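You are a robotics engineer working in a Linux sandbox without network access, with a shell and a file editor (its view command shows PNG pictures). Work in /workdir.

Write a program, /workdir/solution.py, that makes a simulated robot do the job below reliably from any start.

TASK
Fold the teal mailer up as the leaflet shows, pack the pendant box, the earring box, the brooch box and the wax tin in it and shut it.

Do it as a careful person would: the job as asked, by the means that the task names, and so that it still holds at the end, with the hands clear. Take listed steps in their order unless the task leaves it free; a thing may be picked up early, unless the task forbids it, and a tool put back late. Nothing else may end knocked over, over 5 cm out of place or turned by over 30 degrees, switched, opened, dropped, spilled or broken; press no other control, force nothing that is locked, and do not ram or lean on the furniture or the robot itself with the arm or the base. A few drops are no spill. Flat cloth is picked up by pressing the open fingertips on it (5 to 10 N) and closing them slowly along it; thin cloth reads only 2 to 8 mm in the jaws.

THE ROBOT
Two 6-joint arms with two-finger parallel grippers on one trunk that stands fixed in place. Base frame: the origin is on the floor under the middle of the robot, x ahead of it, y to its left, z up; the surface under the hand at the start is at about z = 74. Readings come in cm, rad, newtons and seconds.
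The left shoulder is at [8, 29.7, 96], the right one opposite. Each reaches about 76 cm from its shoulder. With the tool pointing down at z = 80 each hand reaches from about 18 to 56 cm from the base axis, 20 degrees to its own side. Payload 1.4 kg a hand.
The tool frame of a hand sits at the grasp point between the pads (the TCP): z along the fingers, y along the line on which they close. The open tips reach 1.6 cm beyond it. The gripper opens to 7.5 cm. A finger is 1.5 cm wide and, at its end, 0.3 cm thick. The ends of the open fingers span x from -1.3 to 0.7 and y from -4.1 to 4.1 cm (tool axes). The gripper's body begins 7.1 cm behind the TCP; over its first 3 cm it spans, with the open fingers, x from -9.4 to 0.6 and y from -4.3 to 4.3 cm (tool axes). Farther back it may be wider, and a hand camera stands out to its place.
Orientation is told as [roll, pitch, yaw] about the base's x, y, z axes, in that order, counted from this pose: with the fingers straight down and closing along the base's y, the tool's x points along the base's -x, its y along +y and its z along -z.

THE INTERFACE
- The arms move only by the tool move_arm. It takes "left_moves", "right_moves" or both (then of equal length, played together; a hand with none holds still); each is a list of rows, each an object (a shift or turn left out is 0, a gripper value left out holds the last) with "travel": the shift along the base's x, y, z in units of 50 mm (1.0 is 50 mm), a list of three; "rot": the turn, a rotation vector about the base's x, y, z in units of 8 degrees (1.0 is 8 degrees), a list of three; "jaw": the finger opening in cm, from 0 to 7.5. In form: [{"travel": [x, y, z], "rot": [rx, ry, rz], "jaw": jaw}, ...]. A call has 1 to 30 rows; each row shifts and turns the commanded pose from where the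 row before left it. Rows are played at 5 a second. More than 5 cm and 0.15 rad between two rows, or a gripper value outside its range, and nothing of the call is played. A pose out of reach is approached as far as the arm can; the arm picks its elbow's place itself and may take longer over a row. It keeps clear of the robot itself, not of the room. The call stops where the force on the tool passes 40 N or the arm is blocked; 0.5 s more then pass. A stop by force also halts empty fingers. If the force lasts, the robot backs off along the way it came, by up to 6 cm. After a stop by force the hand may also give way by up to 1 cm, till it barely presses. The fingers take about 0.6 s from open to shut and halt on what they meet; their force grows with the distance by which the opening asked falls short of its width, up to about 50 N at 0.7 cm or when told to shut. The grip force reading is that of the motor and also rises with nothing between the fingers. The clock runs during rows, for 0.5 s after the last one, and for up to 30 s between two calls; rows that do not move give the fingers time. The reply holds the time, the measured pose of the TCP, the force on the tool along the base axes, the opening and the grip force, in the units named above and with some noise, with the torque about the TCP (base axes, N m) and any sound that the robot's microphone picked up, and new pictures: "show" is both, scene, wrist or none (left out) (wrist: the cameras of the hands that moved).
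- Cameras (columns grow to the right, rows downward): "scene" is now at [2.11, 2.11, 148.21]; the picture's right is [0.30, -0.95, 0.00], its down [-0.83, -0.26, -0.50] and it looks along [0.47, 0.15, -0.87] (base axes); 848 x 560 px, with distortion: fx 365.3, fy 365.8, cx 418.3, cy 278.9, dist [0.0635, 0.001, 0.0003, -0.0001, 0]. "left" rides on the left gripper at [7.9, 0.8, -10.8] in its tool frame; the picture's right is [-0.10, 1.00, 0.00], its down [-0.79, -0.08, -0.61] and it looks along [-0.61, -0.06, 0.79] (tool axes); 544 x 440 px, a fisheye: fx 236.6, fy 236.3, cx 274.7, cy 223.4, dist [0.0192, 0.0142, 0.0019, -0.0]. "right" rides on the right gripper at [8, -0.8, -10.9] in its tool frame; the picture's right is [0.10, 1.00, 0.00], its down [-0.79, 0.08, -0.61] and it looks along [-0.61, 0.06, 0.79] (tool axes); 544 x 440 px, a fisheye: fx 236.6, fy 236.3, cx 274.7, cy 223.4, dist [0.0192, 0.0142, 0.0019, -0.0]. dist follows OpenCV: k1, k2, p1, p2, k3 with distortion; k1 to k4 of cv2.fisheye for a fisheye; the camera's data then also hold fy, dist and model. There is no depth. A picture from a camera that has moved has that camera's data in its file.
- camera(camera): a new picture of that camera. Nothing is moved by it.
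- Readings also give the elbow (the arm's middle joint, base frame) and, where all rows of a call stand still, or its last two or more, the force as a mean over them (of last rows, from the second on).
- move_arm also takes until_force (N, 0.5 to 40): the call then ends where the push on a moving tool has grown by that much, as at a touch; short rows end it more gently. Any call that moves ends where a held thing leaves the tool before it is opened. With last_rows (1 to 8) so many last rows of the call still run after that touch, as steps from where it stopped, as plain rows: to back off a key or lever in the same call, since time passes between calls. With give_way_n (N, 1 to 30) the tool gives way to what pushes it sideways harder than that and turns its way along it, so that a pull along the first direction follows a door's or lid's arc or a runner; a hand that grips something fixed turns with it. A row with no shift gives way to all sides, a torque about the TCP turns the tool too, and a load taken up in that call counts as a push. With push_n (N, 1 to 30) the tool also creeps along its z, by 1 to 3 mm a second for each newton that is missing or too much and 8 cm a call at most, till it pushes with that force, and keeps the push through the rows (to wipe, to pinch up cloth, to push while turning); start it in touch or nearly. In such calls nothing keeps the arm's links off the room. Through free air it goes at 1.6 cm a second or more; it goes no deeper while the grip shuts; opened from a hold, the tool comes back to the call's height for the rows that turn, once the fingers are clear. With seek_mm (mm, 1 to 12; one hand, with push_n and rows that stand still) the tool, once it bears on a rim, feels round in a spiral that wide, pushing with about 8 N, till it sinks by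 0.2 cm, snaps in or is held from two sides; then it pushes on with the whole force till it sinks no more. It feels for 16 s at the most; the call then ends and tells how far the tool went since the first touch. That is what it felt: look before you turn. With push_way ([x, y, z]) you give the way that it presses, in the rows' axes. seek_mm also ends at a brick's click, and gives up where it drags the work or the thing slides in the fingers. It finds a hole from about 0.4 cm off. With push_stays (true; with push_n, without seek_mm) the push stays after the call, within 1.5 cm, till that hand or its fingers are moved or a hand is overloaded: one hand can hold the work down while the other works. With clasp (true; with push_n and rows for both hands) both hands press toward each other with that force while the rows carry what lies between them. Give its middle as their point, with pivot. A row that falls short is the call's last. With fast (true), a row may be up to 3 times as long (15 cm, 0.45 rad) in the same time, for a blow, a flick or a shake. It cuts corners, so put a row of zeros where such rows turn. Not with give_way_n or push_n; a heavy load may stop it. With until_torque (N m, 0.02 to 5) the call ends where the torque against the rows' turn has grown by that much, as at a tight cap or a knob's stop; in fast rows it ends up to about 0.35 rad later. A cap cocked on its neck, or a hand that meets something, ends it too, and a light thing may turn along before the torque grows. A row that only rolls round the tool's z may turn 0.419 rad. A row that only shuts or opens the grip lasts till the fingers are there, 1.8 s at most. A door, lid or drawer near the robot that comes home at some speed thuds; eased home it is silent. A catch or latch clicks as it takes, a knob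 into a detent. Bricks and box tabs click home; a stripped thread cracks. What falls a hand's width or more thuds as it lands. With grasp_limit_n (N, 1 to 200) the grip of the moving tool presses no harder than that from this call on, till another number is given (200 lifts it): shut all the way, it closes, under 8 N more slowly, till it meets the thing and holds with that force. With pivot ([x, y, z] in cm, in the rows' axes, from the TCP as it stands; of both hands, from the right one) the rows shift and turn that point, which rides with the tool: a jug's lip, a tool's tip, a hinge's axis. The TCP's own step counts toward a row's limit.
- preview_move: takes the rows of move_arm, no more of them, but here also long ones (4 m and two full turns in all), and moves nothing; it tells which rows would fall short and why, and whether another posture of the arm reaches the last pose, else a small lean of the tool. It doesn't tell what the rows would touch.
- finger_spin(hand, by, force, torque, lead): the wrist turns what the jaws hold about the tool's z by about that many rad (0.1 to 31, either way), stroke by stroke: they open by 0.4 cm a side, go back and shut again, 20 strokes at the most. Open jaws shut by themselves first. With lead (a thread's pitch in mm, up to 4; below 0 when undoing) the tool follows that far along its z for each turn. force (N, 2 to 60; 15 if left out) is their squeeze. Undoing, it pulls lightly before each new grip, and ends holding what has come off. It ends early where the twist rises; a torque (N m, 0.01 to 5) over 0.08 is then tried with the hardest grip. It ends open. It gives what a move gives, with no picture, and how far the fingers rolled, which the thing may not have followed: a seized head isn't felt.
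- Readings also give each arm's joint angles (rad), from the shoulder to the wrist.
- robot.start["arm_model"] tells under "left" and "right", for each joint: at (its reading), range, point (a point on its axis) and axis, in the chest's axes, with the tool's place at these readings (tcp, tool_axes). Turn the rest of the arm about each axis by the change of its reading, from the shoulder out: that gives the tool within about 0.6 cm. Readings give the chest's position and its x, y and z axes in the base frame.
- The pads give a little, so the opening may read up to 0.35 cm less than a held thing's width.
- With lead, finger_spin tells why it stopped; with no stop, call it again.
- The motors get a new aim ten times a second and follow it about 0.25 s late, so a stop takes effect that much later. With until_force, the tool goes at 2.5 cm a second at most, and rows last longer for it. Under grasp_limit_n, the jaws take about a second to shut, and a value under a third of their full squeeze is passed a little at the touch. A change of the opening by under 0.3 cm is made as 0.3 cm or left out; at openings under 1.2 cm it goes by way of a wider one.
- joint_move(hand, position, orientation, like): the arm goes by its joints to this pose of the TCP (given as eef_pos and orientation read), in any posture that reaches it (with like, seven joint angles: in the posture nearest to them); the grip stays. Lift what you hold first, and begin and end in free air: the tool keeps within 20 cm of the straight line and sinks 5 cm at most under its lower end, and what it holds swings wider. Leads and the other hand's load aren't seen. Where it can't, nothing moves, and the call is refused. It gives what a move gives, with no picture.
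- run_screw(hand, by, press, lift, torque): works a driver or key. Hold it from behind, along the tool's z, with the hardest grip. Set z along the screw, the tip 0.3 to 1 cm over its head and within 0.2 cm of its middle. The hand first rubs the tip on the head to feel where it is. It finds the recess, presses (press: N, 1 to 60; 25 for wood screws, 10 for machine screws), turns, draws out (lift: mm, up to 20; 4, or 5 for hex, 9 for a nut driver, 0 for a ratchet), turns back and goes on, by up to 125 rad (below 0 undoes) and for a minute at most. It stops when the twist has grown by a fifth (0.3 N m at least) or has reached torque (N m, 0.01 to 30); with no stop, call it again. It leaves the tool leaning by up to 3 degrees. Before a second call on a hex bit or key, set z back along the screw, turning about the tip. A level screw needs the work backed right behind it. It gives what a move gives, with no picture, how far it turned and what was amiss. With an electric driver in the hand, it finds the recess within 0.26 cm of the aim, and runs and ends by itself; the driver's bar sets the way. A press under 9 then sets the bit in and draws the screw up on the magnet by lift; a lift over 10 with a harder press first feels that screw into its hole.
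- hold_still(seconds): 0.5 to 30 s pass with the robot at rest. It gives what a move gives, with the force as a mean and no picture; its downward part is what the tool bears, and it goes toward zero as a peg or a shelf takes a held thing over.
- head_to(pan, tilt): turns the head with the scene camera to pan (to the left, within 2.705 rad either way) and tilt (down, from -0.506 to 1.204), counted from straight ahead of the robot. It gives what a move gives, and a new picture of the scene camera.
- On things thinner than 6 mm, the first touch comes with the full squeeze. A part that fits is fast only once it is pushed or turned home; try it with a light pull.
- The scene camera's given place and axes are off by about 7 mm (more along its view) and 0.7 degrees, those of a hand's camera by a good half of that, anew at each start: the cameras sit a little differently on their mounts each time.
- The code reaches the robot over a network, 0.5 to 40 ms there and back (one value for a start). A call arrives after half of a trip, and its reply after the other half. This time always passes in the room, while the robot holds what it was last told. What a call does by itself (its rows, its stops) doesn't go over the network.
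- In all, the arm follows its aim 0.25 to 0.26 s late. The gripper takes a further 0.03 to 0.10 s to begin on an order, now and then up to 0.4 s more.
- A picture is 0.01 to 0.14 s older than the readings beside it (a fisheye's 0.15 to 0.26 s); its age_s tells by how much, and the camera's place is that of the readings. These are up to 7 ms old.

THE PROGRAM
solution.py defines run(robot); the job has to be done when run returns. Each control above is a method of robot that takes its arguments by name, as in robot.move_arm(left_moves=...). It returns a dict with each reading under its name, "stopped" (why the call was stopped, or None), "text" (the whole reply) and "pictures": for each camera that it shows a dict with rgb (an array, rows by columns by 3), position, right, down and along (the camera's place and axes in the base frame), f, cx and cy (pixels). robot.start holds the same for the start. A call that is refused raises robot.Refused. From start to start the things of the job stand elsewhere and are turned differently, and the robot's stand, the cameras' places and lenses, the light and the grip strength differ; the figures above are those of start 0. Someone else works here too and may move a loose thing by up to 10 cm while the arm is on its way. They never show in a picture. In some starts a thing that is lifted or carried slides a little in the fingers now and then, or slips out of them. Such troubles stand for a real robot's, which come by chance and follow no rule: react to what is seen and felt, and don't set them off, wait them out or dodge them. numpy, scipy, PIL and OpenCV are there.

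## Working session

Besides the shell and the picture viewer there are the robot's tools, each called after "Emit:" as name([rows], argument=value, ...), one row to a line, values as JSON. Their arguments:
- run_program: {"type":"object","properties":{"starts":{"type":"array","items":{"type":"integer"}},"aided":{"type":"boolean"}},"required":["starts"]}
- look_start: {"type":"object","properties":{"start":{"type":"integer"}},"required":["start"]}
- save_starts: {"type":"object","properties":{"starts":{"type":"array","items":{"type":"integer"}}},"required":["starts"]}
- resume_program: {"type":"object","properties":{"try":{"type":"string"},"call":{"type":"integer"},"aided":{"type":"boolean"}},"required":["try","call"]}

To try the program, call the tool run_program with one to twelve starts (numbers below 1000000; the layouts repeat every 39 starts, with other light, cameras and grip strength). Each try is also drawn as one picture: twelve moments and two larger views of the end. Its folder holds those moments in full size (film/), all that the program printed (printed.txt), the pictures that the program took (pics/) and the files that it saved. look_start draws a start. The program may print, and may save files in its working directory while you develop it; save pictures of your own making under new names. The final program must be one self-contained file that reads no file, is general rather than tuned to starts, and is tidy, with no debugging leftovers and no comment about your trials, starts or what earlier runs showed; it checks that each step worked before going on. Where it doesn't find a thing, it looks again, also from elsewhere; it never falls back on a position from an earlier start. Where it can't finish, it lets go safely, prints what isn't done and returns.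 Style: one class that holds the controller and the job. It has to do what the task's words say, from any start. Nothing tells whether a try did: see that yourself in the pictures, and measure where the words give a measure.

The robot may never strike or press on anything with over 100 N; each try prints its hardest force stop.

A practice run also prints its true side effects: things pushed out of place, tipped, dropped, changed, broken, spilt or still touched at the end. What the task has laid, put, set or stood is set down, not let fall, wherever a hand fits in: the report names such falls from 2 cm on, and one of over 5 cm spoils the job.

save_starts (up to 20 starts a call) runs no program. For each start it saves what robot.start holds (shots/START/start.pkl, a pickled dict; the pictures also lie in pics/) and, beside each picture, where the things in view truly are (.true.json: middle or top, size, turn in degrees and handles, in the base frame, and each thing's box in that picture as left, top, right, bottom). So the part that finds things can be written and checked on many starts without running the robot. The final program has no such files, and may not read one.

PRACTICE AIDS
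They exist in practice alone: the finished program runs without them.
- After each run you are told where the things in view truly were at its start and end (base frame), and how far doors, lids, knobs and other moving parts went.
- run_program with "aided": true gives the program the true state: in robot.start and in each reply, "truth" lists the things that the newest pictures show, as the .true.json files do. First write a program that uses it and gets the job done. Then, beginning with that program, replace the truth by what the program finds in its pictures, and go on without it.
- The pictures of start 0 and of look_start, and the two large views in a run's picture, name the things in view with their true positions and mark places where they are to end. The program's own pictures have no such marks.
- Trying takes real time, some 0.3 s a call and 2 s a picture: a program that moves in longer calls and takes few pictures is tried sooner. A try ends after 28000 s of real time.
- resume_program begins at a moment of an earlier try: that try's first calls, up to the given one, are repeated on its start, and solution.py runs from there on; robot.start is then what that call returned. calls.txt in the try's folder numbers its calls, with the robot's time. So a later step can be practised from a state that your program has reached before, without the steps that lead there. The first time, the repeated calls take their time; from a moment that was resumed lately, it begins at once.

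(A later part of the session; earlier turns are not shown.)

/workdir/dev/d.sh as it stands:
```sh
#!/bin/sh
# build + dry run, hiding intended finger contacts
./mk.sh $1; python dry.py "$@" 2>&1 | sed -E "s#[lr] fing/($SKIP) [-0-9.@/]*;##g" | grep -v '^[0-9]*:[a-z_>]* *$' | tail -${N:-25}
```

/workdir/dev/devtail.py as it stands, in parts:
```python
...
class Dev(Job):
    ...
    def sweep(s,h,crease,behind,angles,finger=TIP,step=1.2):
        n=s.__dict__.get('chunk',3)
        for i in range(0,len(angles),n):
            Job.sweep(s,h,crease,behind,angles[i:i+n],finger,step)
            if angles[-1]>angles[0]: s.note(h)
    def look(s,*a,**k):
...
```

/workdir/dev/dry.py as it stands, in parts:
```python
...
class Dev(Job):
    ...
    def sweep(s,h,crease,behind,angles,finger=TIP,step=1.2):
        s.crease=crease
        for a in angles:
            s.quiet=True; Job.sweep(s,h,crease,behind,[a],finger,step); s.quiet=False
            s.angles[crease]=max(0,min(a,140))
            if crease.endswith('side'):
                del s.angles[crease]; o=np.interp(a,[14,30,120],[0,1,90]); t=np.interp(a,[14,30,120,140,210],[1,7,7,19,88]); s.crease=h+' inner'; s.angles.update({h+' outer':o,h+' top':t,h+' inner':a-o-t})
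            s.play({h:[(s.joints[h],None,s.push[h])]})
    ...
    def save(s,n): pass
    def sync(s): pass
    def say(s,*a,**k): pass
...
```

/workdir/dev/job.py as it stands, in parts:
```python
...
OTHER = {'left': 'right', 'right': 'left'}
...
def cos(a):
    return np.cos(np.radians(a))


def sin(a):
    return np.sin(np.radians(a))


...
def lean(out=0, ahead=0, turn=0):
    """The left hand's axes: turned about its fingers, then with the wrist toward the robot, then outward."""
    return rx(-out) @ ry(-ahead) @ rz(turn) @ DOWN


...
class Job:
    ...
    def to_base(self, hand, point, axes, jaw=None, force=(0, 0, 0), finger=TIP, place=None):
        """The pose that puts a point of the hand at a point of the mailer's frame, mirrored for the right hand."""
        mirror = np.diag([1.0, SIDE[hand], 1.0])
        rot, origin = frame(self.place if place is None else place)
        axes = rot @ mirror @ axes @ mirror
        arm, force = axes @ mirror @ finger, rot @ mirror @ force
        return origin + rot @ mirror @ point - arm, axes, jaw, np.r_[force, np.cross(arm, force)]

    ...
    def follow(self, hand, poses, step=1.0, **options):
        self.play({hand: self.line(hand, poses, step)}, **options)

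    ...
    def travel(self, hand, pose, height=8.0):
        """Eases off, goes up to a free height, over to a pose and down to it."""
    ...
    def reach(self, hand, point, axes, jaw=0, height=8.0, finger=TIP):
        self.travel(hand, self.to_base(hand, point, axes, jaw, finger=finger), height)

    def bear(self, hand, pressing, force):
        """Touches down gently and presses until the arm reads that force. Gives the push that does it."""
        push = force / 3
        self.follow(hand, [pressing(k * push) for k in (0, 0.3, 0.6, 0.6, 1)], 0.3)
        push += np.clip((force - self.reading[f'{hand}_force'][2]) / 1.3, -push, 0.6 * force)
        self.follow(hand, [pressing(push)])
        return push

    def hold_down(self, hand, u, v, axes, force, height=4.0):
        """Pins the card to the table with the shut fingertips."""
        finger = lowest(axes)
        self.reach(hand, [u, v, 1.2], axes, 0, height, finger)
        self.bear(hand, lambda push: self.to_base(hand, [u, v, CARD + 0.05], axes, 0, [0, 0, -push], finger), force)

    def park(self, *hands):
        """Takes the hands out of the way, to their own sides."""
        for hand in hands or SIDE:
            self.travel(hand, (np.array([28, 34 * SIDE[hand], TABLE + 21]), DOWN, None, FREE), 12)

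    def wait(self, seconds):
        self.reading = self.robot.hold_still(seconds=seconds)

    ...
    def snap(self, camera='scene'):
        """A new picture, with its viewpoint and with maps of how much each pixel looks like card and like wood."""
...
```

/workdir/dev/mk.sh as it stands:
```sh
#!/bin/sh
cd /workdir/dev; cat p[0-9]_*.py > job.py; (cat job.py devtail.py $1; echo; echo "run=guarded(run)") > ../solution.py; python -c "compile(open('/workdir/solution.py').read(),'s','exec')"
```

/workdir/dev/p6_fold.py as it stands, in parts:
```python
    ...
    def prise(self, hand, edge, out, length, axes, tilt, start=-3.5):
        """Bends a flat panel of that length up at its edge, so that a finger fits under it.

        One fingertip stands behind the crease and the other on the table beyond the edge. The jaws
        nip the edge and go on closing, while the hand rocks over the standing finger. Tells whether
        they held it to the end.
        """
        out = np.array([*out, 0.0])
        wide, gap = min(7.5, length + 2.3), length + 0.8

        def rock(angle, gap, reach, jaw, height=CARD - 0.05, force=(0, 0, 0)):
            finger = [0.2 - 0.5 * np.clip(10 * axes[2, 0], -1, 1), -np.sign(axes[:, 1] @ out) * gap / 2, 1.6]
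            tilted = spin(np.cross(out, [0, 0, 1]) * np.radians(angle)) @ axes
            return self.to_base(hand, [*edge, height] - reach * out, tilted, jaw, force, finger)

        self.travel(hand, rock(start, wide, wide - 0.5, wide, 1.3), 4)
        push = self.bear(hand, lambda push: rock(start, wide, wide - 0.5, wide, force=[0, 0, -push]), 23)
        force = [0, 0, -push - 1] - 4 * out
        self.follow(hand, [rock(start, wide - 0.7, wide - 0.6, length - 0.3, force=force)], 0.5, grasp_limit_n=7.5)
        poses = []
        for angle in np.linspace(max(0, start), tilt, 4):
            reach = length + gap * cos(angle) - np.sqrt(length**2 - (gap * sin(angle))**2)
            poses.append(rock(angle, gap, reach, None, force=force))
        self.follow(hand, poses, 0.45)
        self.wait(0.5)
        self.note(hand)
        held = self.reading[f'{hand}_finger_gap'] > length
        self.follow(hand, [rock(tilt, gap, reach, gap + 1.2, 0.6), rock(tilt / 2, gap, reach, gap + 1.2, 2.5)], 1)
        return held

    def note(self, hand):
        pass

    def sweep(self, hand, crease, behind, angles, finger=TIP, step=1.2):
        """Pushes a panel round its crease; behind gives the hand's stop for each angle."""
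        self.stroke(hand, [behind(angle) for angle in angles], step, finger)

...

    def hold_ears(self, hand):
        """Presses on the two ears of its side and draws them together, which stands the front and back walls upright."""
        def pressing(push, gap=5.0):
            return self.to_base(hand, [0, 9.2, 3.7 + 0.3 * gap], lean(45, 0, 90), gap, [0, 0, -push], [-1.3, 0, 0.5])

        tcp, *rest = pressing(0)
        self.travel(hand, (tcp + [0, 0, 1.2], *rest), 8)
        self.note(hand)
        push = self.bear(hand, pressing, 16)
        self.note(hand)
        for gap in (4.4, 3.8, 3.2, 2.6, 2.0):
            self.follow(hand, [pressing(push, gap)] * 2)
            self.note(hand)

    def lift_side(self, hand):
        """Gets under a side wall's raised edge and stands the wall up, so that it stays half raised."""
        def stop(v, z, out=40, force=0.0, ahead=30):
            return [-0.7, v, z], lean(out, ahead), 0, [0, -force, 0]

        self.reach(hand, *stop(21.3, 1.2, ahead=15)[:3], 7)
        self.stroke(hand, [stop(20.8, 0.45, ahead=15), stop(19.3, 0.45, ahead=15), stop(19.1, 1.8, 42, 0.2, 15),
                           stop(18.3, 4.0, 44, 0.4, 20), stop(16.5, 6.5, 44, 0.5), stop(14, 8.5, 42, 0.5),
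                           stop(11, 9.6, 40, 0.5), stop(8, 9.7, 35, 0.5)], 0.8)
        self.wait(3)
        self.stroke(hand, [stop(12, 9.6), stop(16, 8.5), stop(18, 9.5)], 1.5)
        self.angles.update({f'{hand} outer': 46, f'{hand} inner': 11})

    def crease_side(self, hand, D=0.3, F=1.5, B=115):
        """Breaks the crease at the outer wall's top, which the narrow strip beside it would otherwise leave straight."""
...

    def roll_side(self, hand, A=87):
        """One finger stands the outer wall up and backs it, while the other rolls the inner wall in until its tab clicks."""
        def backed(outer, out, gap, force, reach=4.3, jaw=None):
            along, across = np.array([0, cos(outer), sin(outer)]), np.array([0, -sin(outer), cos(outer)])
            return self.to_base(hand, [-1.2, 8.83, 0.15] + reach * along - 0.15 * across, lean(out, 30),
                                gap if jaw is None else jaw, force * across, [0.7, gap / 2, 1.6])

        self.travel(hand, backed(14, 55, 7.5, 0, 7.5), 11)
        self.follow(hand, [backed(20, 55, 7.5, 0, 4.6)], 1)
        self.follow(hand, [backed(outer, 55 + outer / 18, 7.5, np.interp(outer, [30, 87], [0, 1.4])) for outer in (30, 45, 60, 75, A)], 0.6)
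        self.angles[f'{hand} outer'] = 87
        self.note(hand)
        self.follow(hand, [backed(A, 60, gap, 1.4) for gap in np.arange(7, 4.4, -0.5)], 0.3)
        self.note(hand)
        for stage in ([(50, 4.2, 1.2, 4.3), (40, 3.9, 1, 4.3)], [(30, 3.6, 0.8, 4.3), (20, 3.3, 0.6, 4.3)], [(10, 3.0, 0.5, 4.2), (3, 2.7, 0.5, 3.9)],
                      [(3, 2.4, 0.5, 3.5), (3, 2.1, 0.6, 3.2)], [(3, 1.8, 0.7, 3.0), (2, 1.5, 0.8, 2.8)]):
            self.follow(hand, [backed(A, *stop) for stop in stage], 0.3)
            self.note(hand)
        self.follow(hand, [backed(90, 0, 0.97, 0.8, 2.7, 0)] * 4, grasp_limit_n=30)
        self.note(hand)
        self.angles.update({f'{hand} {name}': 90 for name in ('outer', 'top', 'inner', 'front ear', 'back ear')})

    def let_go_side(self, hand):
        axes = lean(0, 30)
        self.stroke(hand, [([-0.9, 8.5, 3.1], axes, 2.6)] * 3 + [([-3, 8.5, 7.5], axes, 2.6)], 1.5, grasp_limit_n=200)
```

Emit:
resume_program(try="046_start33", call=198, aided=true)

```text
start 33: the program ran to its end; ended at 474 s after 44 calls; force stops 0; side effects: none; picture: runs/047_start33/film.png
truly, at the start (base frame, cm): teal mailer middle [42.1, 2.7, 74.1], turned -84.0 degrees; pendant box middle [45.8, 27.1, 74.9], turned -30.0 degrees; teal mailer inside top [42.5, 2.7, 74.3], turned -84.0 degrees; earring box middle [59.0, -16.9, 74.9], turned -66.0 degrees; brooch box middle [55.1, -24.2, 74.9], turned 57.0 degrees; wax tin middle [47.3, 19.7, 74.8], turned -55.0 degrees; teal mailer right front ear middle [35.5, -8.7, 74.1], turned to -0.0 degrees (shut 90.0, open 0.0); teal mailer right outer wall middle [43.2, -8.8, 74.1], turned to -0.0 degrees (shut 90.0, open 0.0); teal mailer front wall middle [34.4,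 1.9, 74.1], turned to 0.0 degrees (shut 90.0, open 0.0); teal mailer right wall top middle [43.5, -11.7, 74.1], turned to -0.0 degrees (shut 90.0, open 0.0); teal mailer right inner wall middle [43.8, -14.6, 74.1], turned to -0.0 degrees (shut 90.0, open 0.0); teal mailer right back ear middle [50.8, -7.2, 74.1], turned to 0.0 degrees (shut 90.0, open 0.0); teal mailer left front ear middle [33.5, 12.6, 74.1], turned to -0.0 degrees (shut 90.0, open 0.0); teal mailer back wall middle [49.9, 3.4, 74.1], turned to -0.0 degrees (shut 90.0, open 0.0); teal mailer left outer wall middle [41.0, 14.1, 74.1], turned to -0.0 degrees (shut 90.0, open 0.0); teal mailer right lid wing middle [58.5, -5.4, 74.1], turned to 0.0 degrees (shut 90.0, open 0.0)
truly, at the end (base frame, cm): teal mailer middle [41.8, 0.2, 74.1], turned -93.0 degrees; pendant box middle [45.8, 27.1, 74.9], turned -30.0 degrees; teal mailer inside top [42.2, 0.1, 74.3], turned -93.0 degrees; earring box middle [59.0, -16.9, 74.9], turned -66.0 degrees; brooch box middle [55.1, -24.2, 74.9], turned 57.0 degrees; wax tin middle [49.9, 19.2, 74.8], turned -62.0 degrees; teal mailer left inner wall middle [42.5, 14.6, 80.6], turned to 6.1 degrees (shut 90.0, open 0.0); teal mailer right inner wall middle [41.0, -17.2, 74.7], turned to 8.6 degrees (shut 90.0, open 0.0); teal mailer left wall top middle [42.4, 12.9, 78.2], turned to 4.8 degrees (shut 90.0, open 0.0); teal mailer right wall top middle [41.2, -14.3, 74.3], turned to 0.9 degrees (shut 90.0, open 0.0); teal mailer left front ear middle [38.8, 9.2, 77.0], turned to 79.3 degrees (shut 90.0, open 0.0); teal mailer right front ear middle [38.0, -8.7, 77.0], turned to 76.3 degrees (shut 90.0, open 0.0); teal mailer left outer wall middle [42.3, 10.9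, 76.0], turned to 45.2 degrees (shut 90.0, open 0.0); teal mailer right lid wing middle [48.4, -9.8, 84.3], turned to 0.2 degrees (shut 90.0, open 0.0); teal mailer right outer wall middle [41.3, -11.3, 74.2], turned to 1.0 degrees (shut 90.0, open 0.0); teal mailer left lid wing middle [48.2, 9.1, 84.6], turned to 36.6 degrees (shut 90.0, open 0.0)
truly, parts that move: teal mailer right front ear turns from 90 (shut) to 0 (open) degrees: -0 at the start, -0 to 83.2 on the way, 76.3 at the end; teal mailer right outer wall turns from 90 (shut) to 0 (open) degrees: -0 at the start, -0 to 5.7 on the way, 1 at the end; teal mailer front wall turns from 90 (shut) to 0 (open) degrees: 0 at the start, 0 to 90.1 on the way, 88.7 at the end; teal mailer right wall top turns from 90 (shut) to 0 (open) degrees: -0 at the start, -0 to 1 on the way, 0.9 at the end; teal mailer right inner wall turns from 90 (shut) to 0 (open) degrees: -0 at the start, -0 to 8.6 on the way, 8.6 at the end; teal mailer right back ear turns from 90 (shut) to 0 (open) degrees: 0 at the start, 0 to 87.7 on the way, 87.5 at the end; teal mailer left front ear turns from 90 (shut) to 0 (open) degrees: -0 at the start, -0 to 89.5 on the way, 79.3 at the end; teal mailer back wall turns from 90 (shut) to 0 (open) degrees: -0 at the start, -0 to 90.8 on the way, 90.1 at the end
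  [203] r [0.1 7.4 6.8] g5.0/0  
  [206] r [-0.3  7.6  5.1] g5.0/0 back=76.7 RbackE=77.9 
  [208] r [-0.3  7.6  4.9] g4.3/0 front=80.0 back=81.1 
  [210] r [-0.4  7.6  4.8] g3.9/0 front=81.8 back=83.5 RfrontE=76.1 
  [212] r [-0.4  7.6  4.5] g3.2/0 front=85.9 back=87.3 
  [214] r [-0.4  7.6  4.4] g2.8/0  
  [216] r [-0.4  7.6  4.1] g2.0/0 front=90.1 back=90.8 
held [216] at [-0.39  7.61  4.15] F [ 0.  3. 13.] gap 1.99 front=90.1 back=90.8 lid=-0.7 RfrontE=77.1 RbackE=78.8 Rtop=0.9 Rinner=8.6 P [42.1  0.3 -4.3]
== saved held call 219 t 444.9
  [223] l [-0.9  7.6  7.5] g7.5/0 LfrontE=89.0 RfrontE=77.8 LbackE=89.0 RbackE=79.6 Louter=83.4 Ltop=-26.6 Linner=3.0 
  [225] l [-0.8  8.2  6.5] g4.5/0 RfrontE=80.4 RbackE=82.6 Louter=85.4 Router=2.0 Ltop=-30.9 
  [227] l [-0.8  7.9  5.8] g3.9/1 Louter=82.9 Ltop=-25.9 
  [229] l [-0.7  8.   5.2] g3.3/1 Louter=77.5 Ltop=-16.7 Linner=5.3 
  [231] l [-0.9  9.3  4.4] g2.8/6 LfrontE=87.3 RfrontE=83.2 LbackE=87.4 RbackE=85.3 Louter=65.4 Ltop=9.4 Linner=10.6 
  [233] l [-0.9  9.1  3.9] g2.1/4 RfrontE=78.4 Louter=73.1 Ltop=6.4 Linner=7.6 Lwing=51.0 
  [235] l [-0.9  8.8  3.9] g1.5/5 Louter=79.4 Ltop=2.4 Linner=4.5 Lwing=59.9 
  [237] l [-0.8  8.5  4. ] g0.3/33 LfrontE=89.5 LbackE=89.5 Louter=89.8 Linner=-3.3 Lwing=76.4 
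  [241] l [-17.6  32.3  19.2] g2.6/0 LfrontE=79.3 RfrontE=76.3 Louter=45.2 Ltop=4.8 Linner=6.1 Lwing=36.6 
== saved left call 242 t 473.6
end [242] LfrontE=79.3 RfrontE=76.3 Louter=45.2 Router=1.0 Ltop=4.8 Rtop=0.9 Linner=6.1 Rinner=8.6 Lwing=36.6 P [41.8  0.2 -2.6]
```

```bash
cd /workdir/runs/047_start33; ls pics | grep png | tr '\n' ' '; python - <<'E'
import cv2,glob,numpy as np
fs=sorted(glob.glob('pics/*scene.png'))
fs=[fs[i] for i in (0,7,8,9,11,len(fs)-1)]; print(fs)
ims=[cv2.resize(cv2.imread(f)[170:370,300:540],None,fx=2,fy=2,interpolation=cv2.INTER_CUBIC) for f in fs]
cv2.imwrite('/tmp/m.png',np.clip(np.vstack([np.hstack(ims[:3]),np.hstack(ims[3:])])*1.6,0,255).astype(np.uint8))
E
```

```text
247_scene.png 249_scene.png 252_scene.png 254_scene.png 256_scene.png 258_scene.png 260_scene.png 262_scene.png 263_scene.png 264_right.png 269_scene.png 271_scene.png 273_scene.png 275_scene.png 277_scene.png 279_scene.png 281_scene.png 283_scene.png 287_scene.png ['pics/247_scene.png', 'pics/262_scene.png', 'pics/263_scene.png', 'pics/269_scene.png', 'pics/273_scene.png', 'pics/287_scene.png']
```

View /tmp/m.png

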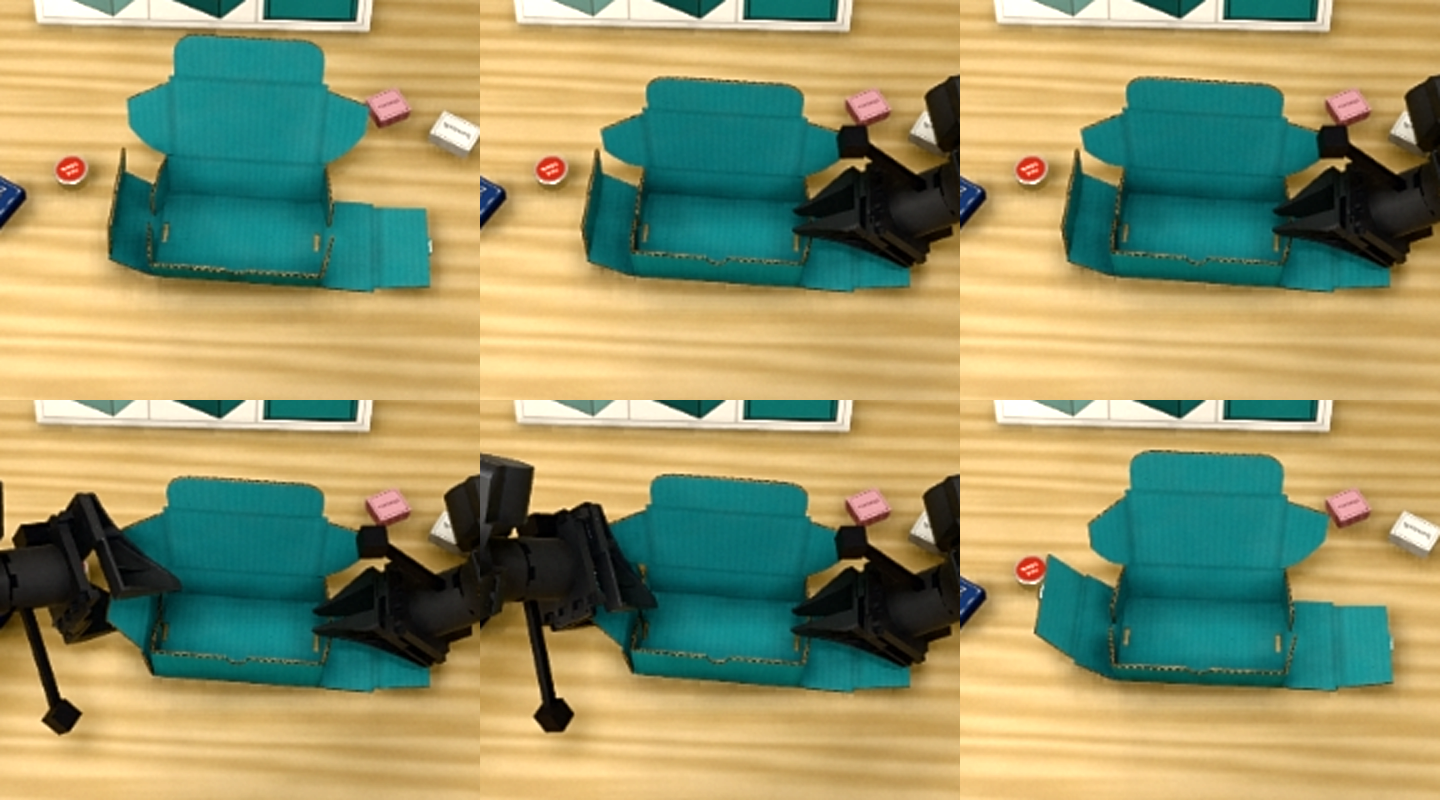

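```bash
cd /workdir/dev; python - <<'E'
s=open('p6_fold.py').read()
s=s.replace("    def lift_side(",'''    def bend_lid_back(self, hand):
        """Leaves the lid leaning back from its wall, so that its wings are out of the side walls' way."""
        def pressed(angle, force=1.1):
            along, across = np.array([sin(angle), 0, cos(angle)]), np.array([cos(angle), 0, -sin(angle)])
            return [5.15, -1, 5.47] + 8.5 * along - 0.2 * across, lean(10, 55), 0, force * across * np.clip(angle / 12, 0, 1)

        self.reach(hand, *pressed(-15)[:3], 14)
        self.sweep(hand, 'lid', pressed, [0, 12, 24, 36])
        self.wait(4)
        self.sweep(hand, 'lid', lambda angle: pressed(angle, 0), [20, 0, -15])
        self.angles['lid'] = -18

    def lift_side(''')
s=s.replace("""        self.note(hand)
        push = self.bear(hand, pressing, 16)
        self.note(hand)
        for gap in (4.4, 3.8, 3.2, 2.6, 2.0):
            self.follow(hand, [pressing(push, gap)] * 2)
            self.note(hand)
""","""        push = self.bear(hand, pressing, 18)
        self.follow(hand, [pressing(push, gap) for gap in np.repeat([4.4, 3.8, 3.2, 2.6, 2.0], 2)])
        self.angles.update(front=90, back=90)
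        self.note(hand)
""")
open('p6_fold.py','w').write(s)
E
cat > e1.py <<'E'
def run(robot):
    j=Dev(robot,'047_start33/held'); L,R='left','right'; j.looky=True; j.angles.update(front=90,back=90); j.chunk=2
    j.bend_lid_back(L); j.note(L); j.say('lid',R); j.save('lid')
    j.roll_side(L); j.let_go_side(L); j.park(L); j.note(L)
    j.park(); j.note(L); j.save(L); j.say('end'); j.wait(20); j.snap(); j.say('later')
E
SKIP="(left|right) (inner|outer|top)|right (front|back) ear" ./d.sh e1.py
```

```text
3:bend_lid_back   l fing/tuck -0.1@786/20; l body/tuck -0.1@786/20; r fing/right wing -0.1@784/36; l cam/tuck -0.1@784/36;
4:roll_side      l fing/left front ear -0.1@841/-18;
5:park   ROW right -1.0@403/-18;
dry ok
```

```bash
cd /workdir/dev; python - <<'E'
s=open('p6_fold.py').read()
s=s.replace("np.array([sin(angle), 0, cos(angle)]), np.array([cos(angle), 0, -sin(angle)])\n            return [5.15, -1","np.array([-sin(angle), 0, cos(angle)]), np.array([cos(angle), 0, sin(angle)])\n            return [5.15, -1")
s=s.replace("np.clip(angle / 12, 0, 1)","np.clip(-angle / 12, 0, 1)").replace("*pressed(-15)[:3], 14)","*pressed(15)[:3], 14)").replace("[0, 12, 24, 36]","[0, -12, -24, -36]").replace("[20, 0, -15]","[-20, 0, 15]")
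open('p6_fold.py','w').write(s)
s=open('dry.py').read()
s=s.replace("s.angles[crease]=max(0,min(a,140))","s.angles[crease]=max(0,min(a,140)) if crease!='lid' else a")
open('dry.py','w').write(s)
s=open('devtail.py').read()
s=s.replace("if angles[-1]>angles[0]: s.note(h)","if abs(angles[-1])>abs(angles[0]): s.note(h)")
open('devtail.py','w').write(s)
E
SKIP="(left|right) (inner|outer|top)|right (front|back) ear" ./d.sh e1.py
```

```text
3:bend_lid_back   l fing/tuck -0.1@786/15;
4:roll_side      l fing/left front ear -0.1@841/-18;
5:park   ROW right -1.0@403/-18;
dry ok
```

Emit:
resume_program(try="047_start33", call=219, aided=true)

```text
start 33: the program ran to its end; ended at 510 s after 37 calls; force stops 0; side effects: none; picture: runs/048_start33/film.png
truly, at the start (base frame, cm): teal mailer middle [42.1, 2.7, 74.1], turned -84.0 degrees; pendant box middle [45.8, 27.1, 74.9], turned -30.0 degrees; teal mailer inside top [42.5, 2.7, 74.3], turned -84.0 degrees; earring box middle [59.0, -16.9, 74.9], turned -66.0 degrees; brooch box middle [55.1, -24.2, 74.9], turned 57.0 degrees; wax tin middle [47.3, 19.7, 74.8], turned -55.0 degrees; teal mailer right front ear middle [35.5, -8.7, 74.1], turned to -0.0 degrees (shut 90.0, open 0.0); teal mailer right outer wall middle [43.2, -8.8, 74.1], turned to -0.0 degrees (shut 90.0, open 0.0); teal mailer front wall middle [34.4, 1.9, 74.1], turned to 0.0 degrees (shut 90.0, open 0.0); teal mailer right wall top middle [43.5, -11.7, 74.1], turned to -0.0 degrees (shut 90.0, open 0.0); teal mailer right inner wall middle [43.8, -14.6, 74.1], turned to -0.0 degrees (shut 90.0, open 0.0); teal mailer right back ear middle [50.8, -7.2, 74.1], turned to 0.0 degrees (shut 90.0, open 0.0); teal mailer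 left front ear middle [33.5, 12.6, 74.1], turned to -0.0 degrees (shut 90.0, open 0.0); teal mailer back wall middle [49.9, 3.4, 74.1], turned to -0.0 degrees (shut 90.0, open 0.0); teal mailer left outer wall middle [41.0, 14.1, 74.1], turned to -0.0 degrees (shut 90.0, open 0.0); teal mailer right lid wing middle [58.5, -5.4, 74.1], turned to 0.0 degrees (shut 90.0, open 0.0)
truly, at the end (base frame, cm): teal mailer middle [47.0, 0.9, 74.1], turned -121.0 degrees; pendant box middle [45.8, 27.1, 74.9], turned -30.0 degrees; teal mailer inside top [47.3, 0.7, 74.3], turned -121.0 degrees; earring box middle [59.0, -16.9, 74.9], turned -66.0 degrees; brooch box middle [55.1, -24.2, 74.9], turned 57.0 degrees; wax tin middle [49.9, 19.2, 74.8], turned -62.0 degrees; teal mailer right inner wall middle [38.0, -14.0, 74.7], turned to 8.6 degrees (shut 90.0, open 0.0); teal mailer right lid wing middle [48.1, -11.0, 84.3], turned to -1.5 degrees (shut 90.0, open 0.0); teal mailer right wall top middle [39.5, -11.5, 74.2], turned to 0.9 degrees (shut 90.0, open 0.0); teal mailer right outer wall middle [41.0, -9.0, 74.2], turned to 0.9 degrees (shut 90.0, open 0.0); teal mailer right back ear middle [45.2, -9.1, 77.0], turned to 64.1 degrees (shut 90.0, open 0.0); teal mailer right front ear middle [38.9, -5.4, 77.0], turned to 62.2 degrees (shut 90.0, open 0.0); teal mailer left front ear middle [48.6, 10.3, 77.0], turned to 79.3 degrees (shut 90.0, open 0.0); teal mailer left inner wall middle [53.7, 12.1, 80.4], turned to 8.1 degrees (shut 90.0, open 0.0); teal mailer front wall middle [42.1, 3.8, 76.7], turned to 79.2 degrees (shut 90.0, open 0.0); teal mailer left wall top middle [53.8, 12.2, 77.5], turned to 50.1 degrees (shut 90.0, open 0.0)
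truly, parts that move: teal mailer right front ear turns from 90 (shut) to 0 (open) degrees: -0 at the start, -0 to 77.7 on the way, 62.2 at the end; teal mailer right outer wall turns from 90 (shut) to 0 (open) degrees: -0 at the start, -0 to 6.4 on the way, 0.9 at the end; teal mailer front wall turns from 90 (shut) to 0 (open) degrees: 0 at the start, 0 to 90.1 on the way, 79.2 at the end; teal mailer right wall top turns from 90 (shut) to 0 (open) degrees: -0 at the start, -0 to 1 on the way, 0.9 at the end; teal mailer right inner wall turns from 90 (shut) to 0 (open) degrees: -0 at the start, -0 to 8.6 on the way, 8.6 at the end; teal mailer right back ear turns from 90 (shut) to 0 (open) degrees: 0 at the start, 0 to 79.5 on the way, 64.1 at the end; teal mailer left front ear turns from 90 (shut) to 0 (open) degrees: -0 at the start, -0 to 79.4 on the way, 79.3 at the end; teal mailer back wall turns from 90 (shut) to 0 (open) degrees: -0 at the start, -0 to 91.7 on the way, 91.7 at the end
  [222] l [ 6.5 -1.2 13.8] g0.0/43 lid=-12.7 
  [224] l [ 9.5 -0.8 12.1] g0.0/42 lid=-8.4 RfrontE=65.6 RbackE=67.2 Router=6.3  46.6 0.9 -30.0
  [228] l [ 2.6 -1.2 13.6] g0.0/42 front=79.9 lid=-3.0 Rwing=-2.7 
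lid [228] at [-0.26  7.59  3.98] F [ 0. -1. 10.] gap 2.08 front=79.9 back=90.6 lid=-3.0 RfrontE=65.6 RbackE=66.7 Router=6.2 Rtop=0.9 Rinner=8.6 Rwing=-2.7 P [ 46.8   0.9 -32.2]
== saved lid call 229 t 459.6
  [233] l [-1.1  7.1  8. ] g7.5/0  
  [235] l [-1.   7.9  6.7] g4.5/0 Louter=34.9 
  [237] l [-1.   7.4  6.1] g3.9/0  
  [239] l [-0.9  7.2  5.4] g3.3/0  
  [241] l [-0.8  7.5  4.5] g2.7/0 Router=3.9 
  [243] l [-0.8  7.7  3.8] g2.1/0 RfrontE=63.6 RbackE=65.6  46.9 0.9 -31.0
  [245] l [-0.8  7.8  3.4] g1.5/0  
  [247] l [-0.8  7.9  3.2] g0.0/45  
  [250] l [-17.7  32.5  19.5] g2.6/0 lid=-1.2 
  [253] l [-17.7  32.5  19.5] g2.6/0 Router=0.9 
== saved left call 254 t 489.3
end [254] front=79.2 LfrontE=79.3 RfrontE=62.2 RbackE=64.1 Router=0.9 Ltop=50.1 Rtop=0.9 Linner=8.1 Rinner=8.6 Rwing=-1.5 P [ 47.    0.9 -31. ]
later [256] front=79.2 LfrontE=79.3 RfrontE=62.2 RbackE=64.1 Router=0.9 Ltop=50.1 Rtop=0.9 Linner=8.1 Rinner=8.6 Rwing=-1.5 P [ 47.    0.9 -31. ]
```

```bash
cd /workdir/runs/048_start33; python - <<'E'
import cv2,glob,numpy as np
fs=sorted(glob.glob('pics/*scene.png'))
fs=[fs[i] for i in (0,1,len(fs)-1)]; print(fs)
ims=[cv2.resize(cv2.imread(f)[170:350,330:520],None,fx=2.6,fy=2.6,interpolation=cv2.INTER_CUBIC) for f in fs]
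cv2.imwrite('/tmp/m.png',np.clip(np.hstack(ims)*1.6,0,255).astype(np.uint8))
E
ls film; cat ../047_start33/calls.txt | tail -28 | tr '\n' ';'
```

```text
['pics/271_scene.png', 'pics/273_scene.png', 'pics/305_scene.png']
00_422s.png
01_445s.png
02_451s.png
03_459s.png
04_468s.png
05_470s.png
06_472s.png
07_474s.png
08_477s.png
09_482s.png
10_510s.png
11_510s.png
215 443.6 s move_arm;216 443.7 s camera;217 443.8 s camera;218 443.8 s camera;219 444.9 s hold_still;220 448.6 s move_arm;221 449.8 s move_arm;222 452.3 s move_arm;223 452.4 s camera;224 454.1 s move_arm;225 454.2 s camera;226 455.6 s move_arm;227 455.6 s camera;228 457.0 s move_arm;229 457.0 s camera;230 458.4 s move_arm;231 458.4 s camera;232 459.8 s move_arm;233 459.8 s camera;234 460.8 s move_arm;235 460.8 s camera;236 462.2 s move_arm;237 462.2 s camera;238 464.2 s move_arm;239 467.4 s move_arm;240 472.6 s move_arm;241 472.6 s camera;242 473.6 s hold_still;
```

View /tmp/m.png

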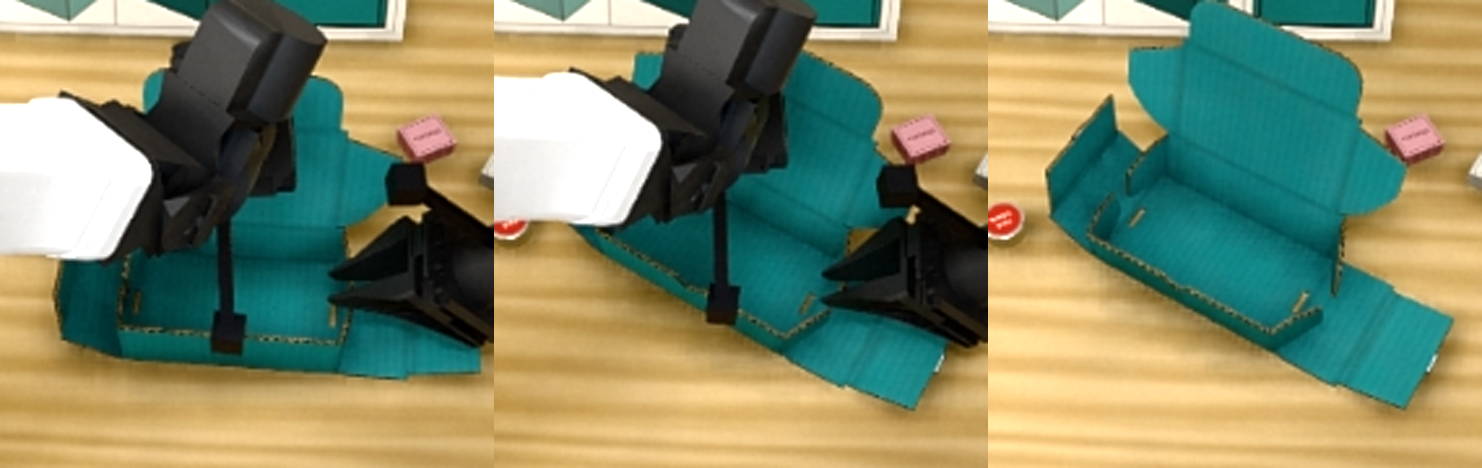

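```bash
cd /workdir/dev
python - <<'E'
s=open('p6_fold.py').read()
a=s.index("    def hold_ears("); b=s.index("    def lift_side(")
s=s[:a]+'''    def hold_ears(self, hand):
        """Pins the mailer by the two ears of one side. Gives the poses that draw them together, which stands their walls up."""
        def pressing(push, gap=5.0):
            return self.to_base(hand, [0, 9.2, 3.7 + 0.3 * gap], lean(45, 0, 90), gap, [0, 0, -push], [-1.3, 0, 0.5])

        tcp, *rest = pressing(0)
        self.travel(hand, (tcp + [0, 0, 1.2], *rest), 8)
        push = self.bear(hand, pressing, 18)
        return [pressing(push, gap) for gap in np.repeat([4.4, 3.8, 3.2, 2.7, 2.2], 2)]

'''+s[b:]
s=s.replace("def roll_side(self, hand, A=87):","def roll_side(self, hand, draw=None, A=87):").replace("lean(out, 30),\n                                gap","lean(out, 34),\n                                gap").replace("axes = lean(0, 30)","axes = lean(0, 34)")
s=s.replace("""        for stage in ([(50, 4.2, 1.2, 4.3), (40, 3.9, 1, 4.3)], [(30""","""        self.follow(hand, [backed(A, 50, 4.2, 1.2), backed(A, 40, 3.9, 1)], 0.3)
        self.angles.update({f'{hand} top': 60, f'{hand} inner': 15})
        self.note(hand)
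        if draw:
            self.follow(OTHER[hand], draw)
            self.angles.update(front=90, back=90)
            self.note(hand)
        for stage in ([(30""")
open('p6_fold.py','w').write(s)
E
cat > e1.py <<'E'
def run(robot):
    j=Dev(robot,'046_start33/left_creased'); L,R='left','right'; j.park(); j.sync(); j.looky=True
    j.roll_side(L,j.hold_ears(R)); j.save('squeezed'); j.let_go_side(L)
    j.park(); j.sync(); j.say('left'); j.save(L)
    if j.angles['left outer']<80: return
    j.hold_down(L,0,3.5,lean(40,4,-90),20,9)
    j.lift_side(R); j.note(R); j.crease_side(R,0.55); j.roll_side(R); j.let_go_side(R)
    j.park(); j.sync(); j.say('right'); j.save(R)
E
SKIP="(left|right) (inner|outer|top)|right (front|back) ear" ./d.sh e1.py
```

```text
2:park ROW right -1.0@;
3:roll_side      l fing/left front ear -0.1@;
6:hold_down l body/left wing 0.5@; l wrist/tuck 0.4@;
6:hold_down>bear l body/left wing 0.5@; l wrist/tuck 0.1@;  
7:lift_side   l body/left wing 0.5@; l wrist/tuck 0.1@; 
7:crease_side   l body/left wing 0.5@; l wrist/tuck 0.1@;   
7:roll_side   l body/left wing 0.5@; l wrist/tuck 0.1@;    
7:let_go_side   l body/left wing 0.5@; l wrist/tuck 0.1@;
8:park   l body/left wing 0.5@; l wrist/tuck 0.1@;
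dry ok
```

```bash
cd /workdir/dev; sed -i 's/j.hold_down(L,0,3.5,lean(40,4,-90),20,9)/j.hold_down(L,-0.8,3.5,lean(38,14,-90),20,9)/' e1.py; SKIP="(left|right) (inner|outer|top)|right (front|back) ear" ./d.sh e1.py
```

```text
2:park ROW right -1.0@;
3:roll_side      l fing/left front ear -0.1@;
dry ok
```

Emit:
resume_program(try="046_start33", call=198, aided=true)

```text
start 33: the program ran to its end; ended at 471 s after 32 calls; force stops 0; side effects: none; picture: runs/049_start33/film.png
truly, at the start (base frame, cm): teal mailer middle [42.1, 2.7, 74.1], turned -84.0 degrees; pendant box middle [45.8, 27.1, 74.9], turned -30.0 degrees; teal mailer inside top [42.5, 2.7, 74.3], turned -84.0 degrees; earring box middle [59.0, -16.9, 74.9], turned -66.0 degrees; brooch box middle [55.1, -24.2, 74.9], turned 57.0 degrees; wax tin middle [47.3, 19.7, 74.8], turned -55.0 degrees; teal mailer right front ear middle [35.5, -8.7, 74.1], turned to -0.0 degrees (shut 90.0, open 0.0); teal mailer right outer wall middle [43.2, -8.8, 74.1], turned to -0.0 degrees (shut 90.0, open 0.0); teal mailer front wall middle [34.4, 1.9, 74.1], turned to 0.0 degrees (shut 90.0, open 0.0); teal mailer right wall top middle [43.5, -11.7, 74.1], turned to -0.0 degrees (shut 90.0, open 0.0); teal mailer right inner wall middle [43.8, -14.6, 74.1], turned to -0.0 degrees (shut 90.0, open 0.0); teal mailer right back ear middle [50.8, -7.2, 74.1], turned to 0.0 degrees (shut 90.0, open 0.0); teal mailer left front ear middle [33.5, 12.6, 74.1], turned to -0.0 degrees (shut 90.0, open 0.0); teal mailer back wall middle [49.9, 3.4, 74.1], turned to -0.0 degrees (shut 90.0, open 0.0); teal mailer left outer wall middle [41.0, 14.1, 74.1], turned to -0.0 degrees (shut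 90.0, open 0.0); teal mailer right lid wing middle [58.5, -5.4, 74.1], turned to 0.0 degrees (shut 90.0, open 0.0)
truly, at the end (base frame, cm): teal mailer middle [41.9, 0.4, 74.1], turned -94.0 degrees; pendant box middle [45.8, 27.1, 74.9], turned -30.0 degrees; teal mailer inside top [42.3, 0.4, 74.3], turned -94.0 degrees; earring box middle [59.0, -16.9, 74.9], turned -66.0 degrees; brooch box middle [55.1, -24.2, 74.9], turned 57.0 degrees; wax tin middle [49.9, 19.2, 74.8], turned -62.0 degrees; teal mailer right inner wall middle [40.9, -16.9, 74.7], turned to 8.6 degrees (shut 90.0, open 0.0); teal mailer left wall top middle [42.7, 12.4, 78.6], turned to 57.3 degrees (shut 90.0, open 0.0); teal mailer left inner wall middle [42.5, 10.3, 80.6], turned to 30.3 degrees (shut 90.0, open 0.0); teal mailer right wall top middle [41.0, -14.1, 74.3], turned to 0.9 degrees (shut 90.0, open 0.0); teal mailer left front ear middle [39.1, 9.5, 77.0], turned to 79.4 degrees (shut 90.0, open 0.0); teal mailer right front ear middle [37.9, -8.4, 77.0], turned to 75.9 degrees (shut 90.0, open 0.0); teal mailer left outer wall middle [42.6, 10.9, 76.2], turned to 51.7 degrees (shut 90.0, open 0.0); teal mailer right lid wing middle [48.4, -9.6, 84.3], turned to 0.2 degrees (shut 90.0, open 0.0); teal mailer right outer wall middle [41.2, -11.1, 74.2], turned to 1.0 degrees (shut 90.0, open 0.0); teal mailer left lid wing middle [49.2, 9.5, 84.4], turned to 10.1 degrees (shut 90.0, open 0.0)
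truly, parts that move: teal mailer right front ear turns from 90 (shut) to 0 (open) degrees: -0 at the start, -0 to 77.9 on the way, 75.9 at the end; teal mailer right outer wall turns from 90 (shut) to 0 (open) degrees: -0 at the start, -0 to 1.7 on the way, 1 at the end; teal mailer front wall turns from 90 (shut) to 0 (open) degrees: 0 at the start, 0 to 88.1 on the way, 88.1 at the end; teal mailer right wall top turns from 90 (shut) to 0 (open) degrees: -0 at the start, -0 to 1 on the way, 0.9 at the end; teal mailer right inner wall turns from 90 (shut) to 0 (open) degrees: -0 at the start, -0 to 8.6 on the way, 8.6 at the end; teal mailer right back ear turns from 90 (shut) to 0 (open) degrees: 0 at the start, 0 to 79.5 on the way, 77.3 at the end; teal mailer left front ear turns from 90 (shut) to 0 (open) degrees: -0 at the start, -0 to 91.1 on the way, 79.4 at the end; teal mailer back wall turns from 90 (shut) to 0 (open) degrees: -0 at the start, -0 to 91.7 on the way, 91.7 at the end
  [208] l [-1.   7.4  7.7] g7.5/0 LfrontE=88.5 LbackE=88.5 RbackE=77.4 Louter=86.8 Linner=11.5 
  [210] l [-0.9  8.   6.6] g4.5/0 Louter=89.0 Router=1.6 Ltop=46.8 
  [212] l [-0.8  7.6  6. ] g3.9/0 LfrontE=91.1 LbackE=90.5 Ltop=56.4 Linner=14.7 
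  [214] l [-0.8  7.6  5.9] g3.9/0 LfrontE=89.4 RfrontE=75.0 Linner=12.2 Lwing=1.9 
  [216] l [-0.8  7.5  5.4] g3.3/0 Ltop=72.7 Linner=16.0 Lwing=10.1 
  [218] l [-0.7  7.6  4.8] g2.7/0 Ltop=94.6 Linner=20.4 
  [220] l [-0.6  7.9  4.3] g2.1/2 Ltop=99.8 Linner=33.7 
  [222] l [-0.5  8.1  3.9] g1.5/5 Linner=57.2 
  [224] l [-0.5  8.1  3.8] g1.5/27  
== saved squeezed call 225 t 459.6
left [229] LfrontE=79.4 RfrontE=75.9 Louter=51.7 Router=1.0 Ltop=57.3 Rtop=0.9 Linner=30.3 Rinner=8.6 Lwing=10.1 P [41.9  0.4 -3.5]
== saved left call 230 t 471.0
```

```bash
cd /workdir/dev; python - <<'E'
s=open('p6_fold.py').read()
a=s.index("        self.follow(hand, [backed(A, 60, gap, 1.4)"); b=s.index("        self.angles.update({f'{hand} {name}': 90 for")
s=s[:a]+'''        self.follow(hand, [backed(A, 60, gap, 1.4) for gap in (7, 6.5, 6, 5.5)], 0.3)
        self.follow(hand, [backed(A, 45, 5.5, 1.2), backed(A, 33, 5.2, 1)], 0.3)
        self.angles.update({f'{hand} top': 60, f'{hand} inner': 15})
        self.note(hand)
        if draw:
            self.follow(OTHER[hand], draw)
            self.angles.update(front=90, back=90)
            self.note(hand)
        for stage in ([(22, 4.9, 0.8, 4.2), (12, 4.6, 0.6, 4.0)], [(3, 4.3, 0.5, 3.4), (3, 3.9, 0.5, 2.7)], [(3, 3.5, 0.5, 2.1), (3, 3.1, 0.5, 1.6)],
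                      [(3, 2.7, 0.5, 1.2), (3, 2.3, 0.6, 1.0)], [(3, 1.9, 0.7, 0.9), (2, 1.5, 0.8, 0.9)]):
            self.follow(hand, [backed(A, *stop) for stop in stage], 0.3)
            self.note(hand)
        self.follow(hand, [backed(90, 0, 0.97, 0.8, 0.9, 0)] * 4, grasp_limit_n=30)
        self.note(hand)
'''+s[b:]
s=s.replace("([-0.9, 8.5, 3.1], axes, 2.6)] * 3 + [([-3, 8.5, 7.5]","([-0.9, 8.5, 1.6], axes, 2.6)] * 3 + [([-1.5, 8.5, 7.5]")
open('p6_fold.py','w').write(s)
E
SKIP="(left|right) (inner|outer|top)|right (front|back) ear" ./d.sh e1.py
```

```text
2:park ROW right -1.0@;
3:roll_side      l fing/left front ear -0.1@;
dry ok
```

Emit:
resume_program(try="046_start33", call=198, aided=true)

```text
start 33: the program ran to its end; ended at 458 s after 22 calls; force stops 0; side effects: mailer left side is still touched; mailer left inner is still touched; mailer right front ear is still touched; picture: runs/050_start33/film.png
truly, at the start (base frame, cm): teal mailer middle [42.1, 2.7, 74.1], turned -84.0 degrees; pendant box middle [45.8, 27.1, 74.9], turned -30.0 degrees; teal mailer inside top [42.5, 2.7, 74.3], turned -84.0 degrees; earring box middle [59.0, -16.9, 74.9], turned -66.0 degrees; brooch box middle [55.1, -24.2, 74.9], turned 57.0 degrees; wax tin middle [47.3, 19.7, 74.8], turned -55.0 degrees; teal mailer right front ear middle [35.5, -8.7, 74.1], turned to -0.0 degrees (shut 90.0, open 0.0); teal mailer right outer wall middle [43.2, -8.8, 74.1], turned to -0.0 degrees (shut 90.0, open 0.0); teal mailer front wall middle [34.4, 1.9, 74.1], turned to 0.0 degrees (shut 90.0, open 0.0); teal mailer right wall top middle [43.5, -11.7, 74.1], turned to -0.0 degrees (shut 90.0, open 0.0); teal mailer right inner wall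 middle [43.8, -14.6, 74.1], turned to -0.0 degrees (shut 90.0, open 0.0); teal mailer right back ear middle [50.8, -7.2, 74.1], turned to 0.0 degrees (shut 90.0, open 0.0); teal mailer left front ear middle [33.5, 12.6, 74.1], turned to -0.0 degrees (shut 90.0, open 0.0); teal mailer back wall middle [49.9, 3.4, 74.1], turned to -0.0 degrees (shut 90.0, open 0.0); teal mailer left outer wall middle [41.0, 14.1, 74.1], turned to -0.0 degrees (shut 90.0, open 0.0); teal mailer right lid wing middle [58.5, -5.4, 74.1], turned to 0.0 degrees (shut 90.0, open 0.0)
truly, at the end (base frame, cm): teal mailer middle [42.1, 0.3, 74.1], turned -94.0 degrees; pendant box middle [45.8, 27.1, 74.9], turned -30.0 degrees; teal mailer inside top [42.5, 0.2, 74.3], turned -94.0 degrees; earring box middle [59.0, -16.9, 74.9], turned -66.0 degrees; brooch box middle [55.1, -24.2, 74.9], turned 57.0 degrees; wax tin middle [49.9, 19.2, 74.8], turned -62.0 degrees; teal mailer left inner wall middle [42.7, 7.4, 77.0], turned to 58.3 degrees (shut 90.0, open 0.0); teal mailer left outer wall middle [42.8, 9.0, 76.8], turned to 90.4 degrees (shut 90.0, open 0.0); teal mailer left wall top middle [42.8, 8.7, 79.4], turned to 99.0 degrees (shut 90.0, open 0.0); teal mailer left front ear middle [39.8, 8.9, 76.7], turned to 89.9 degrees (shut 90.0, open 0.0); teal mailer left back ear middle [45.6, 8.5, 76.6], turned to 89.9 degrees (shut 90.0, open 0.0); teal mailer right front ear middle [38.4, -8.5, 76.7], turned to 76.6 degrees (shut 90.0, open 0.0); teal mailer right back ear middle [44.3, -8.9, 76.6], turned to 79.0 degrees (shut 90.0, open 0.0); teal mailer right outer wall middle [41.3, -11.2, 74.2], turned to 0.9 degrees (shut 90.0, open 0.0); teal mailer right lid wing middle [46.4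, -9.7, 84.5], turned to 0.2 degrees (shut 90.0, open 0.0); teal mailer right wall top middle [41.0, -14.2, 74.2], turned to 0.9 degrees (shut 90.0, open 0.0)
truly, parts that move: teal mailer right front ear turns from 90 (shut) to 0 (open) degrees: -0 at the start, -0 to 77.7 on the way, 76.6 at the end; teal mailer right outer wall turns from 90 (shut) to 0 (open) degrees: -0 at the start, -0 to 0.9 on the way, 0.9 at the end; teal mailer front wall turns from 90 (shut) to 0 (open) degrees: 0 at the start, 0 to 76 on the way, 76 at the end; teal mailer right wall top turns from 90 (shut) to 0 (open) degrees: -0 at the start, -0 to 1 on the way, 0.9 at the end; teal mailer right inner wall turns from 90 (shut) to 0 (open) degrees: -0 at the start, -0 to 8.6 on the way, 8.6 at the end; teal mailer right back ear turns from 90 (shut) to 0 (open) degrees: 0 at the start, 0 to 79.5 on the way, 79 at the end; teal mailer left front ear turns from 90 (shut) to 0 (open) degrees: -0 at the start, -0 to 90 on the way, 89.9 at the end; teal mailer back wall turns from 90 (shut) to 0 (open) degrees: -0 at the start, -0 to 76.9 on the way, 76.9 at the end
  [208] l [-1.   7.4  7.8] g7.5/0 LfrontE=88.6 LbackE=88.6 RbackE=77.8 Louter=87.3 Linner=11.5 
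  [211] l [-0.9  6.9  6.2] g5.2/0 Ltop=57.7 Linner=14.3 
  [213] l [-0.9  6.9  6.2] g5.2/1 RfrontE=76.1 Lwing=4.3 
  [215] l [-0.8  6.7  5.1] g4.5/0 Louter=90.4 Ltop=78.1 Linner=16.2 Lwing=11.3 
  [217] l [-0.6  7.   3.6] g3.9/1 Ltop=98.8 Linner=23.6 
  [219] l [-0.5  7.4  2.6] g3.0/1 Linner=45.0 
  [220] stopped in row 3 (left hand): the held thing left the tool; the commanded pose is now the measured one stopped in row 3 (left hand): the held thing left the tool; the commanded pose is now the measured one
TROUBLE a move was cut short (stopped in row 3 (left hand): the held thing left the tool; the comm run:934 > roll_side:833 > follow:357 > play:920 > play:304
```

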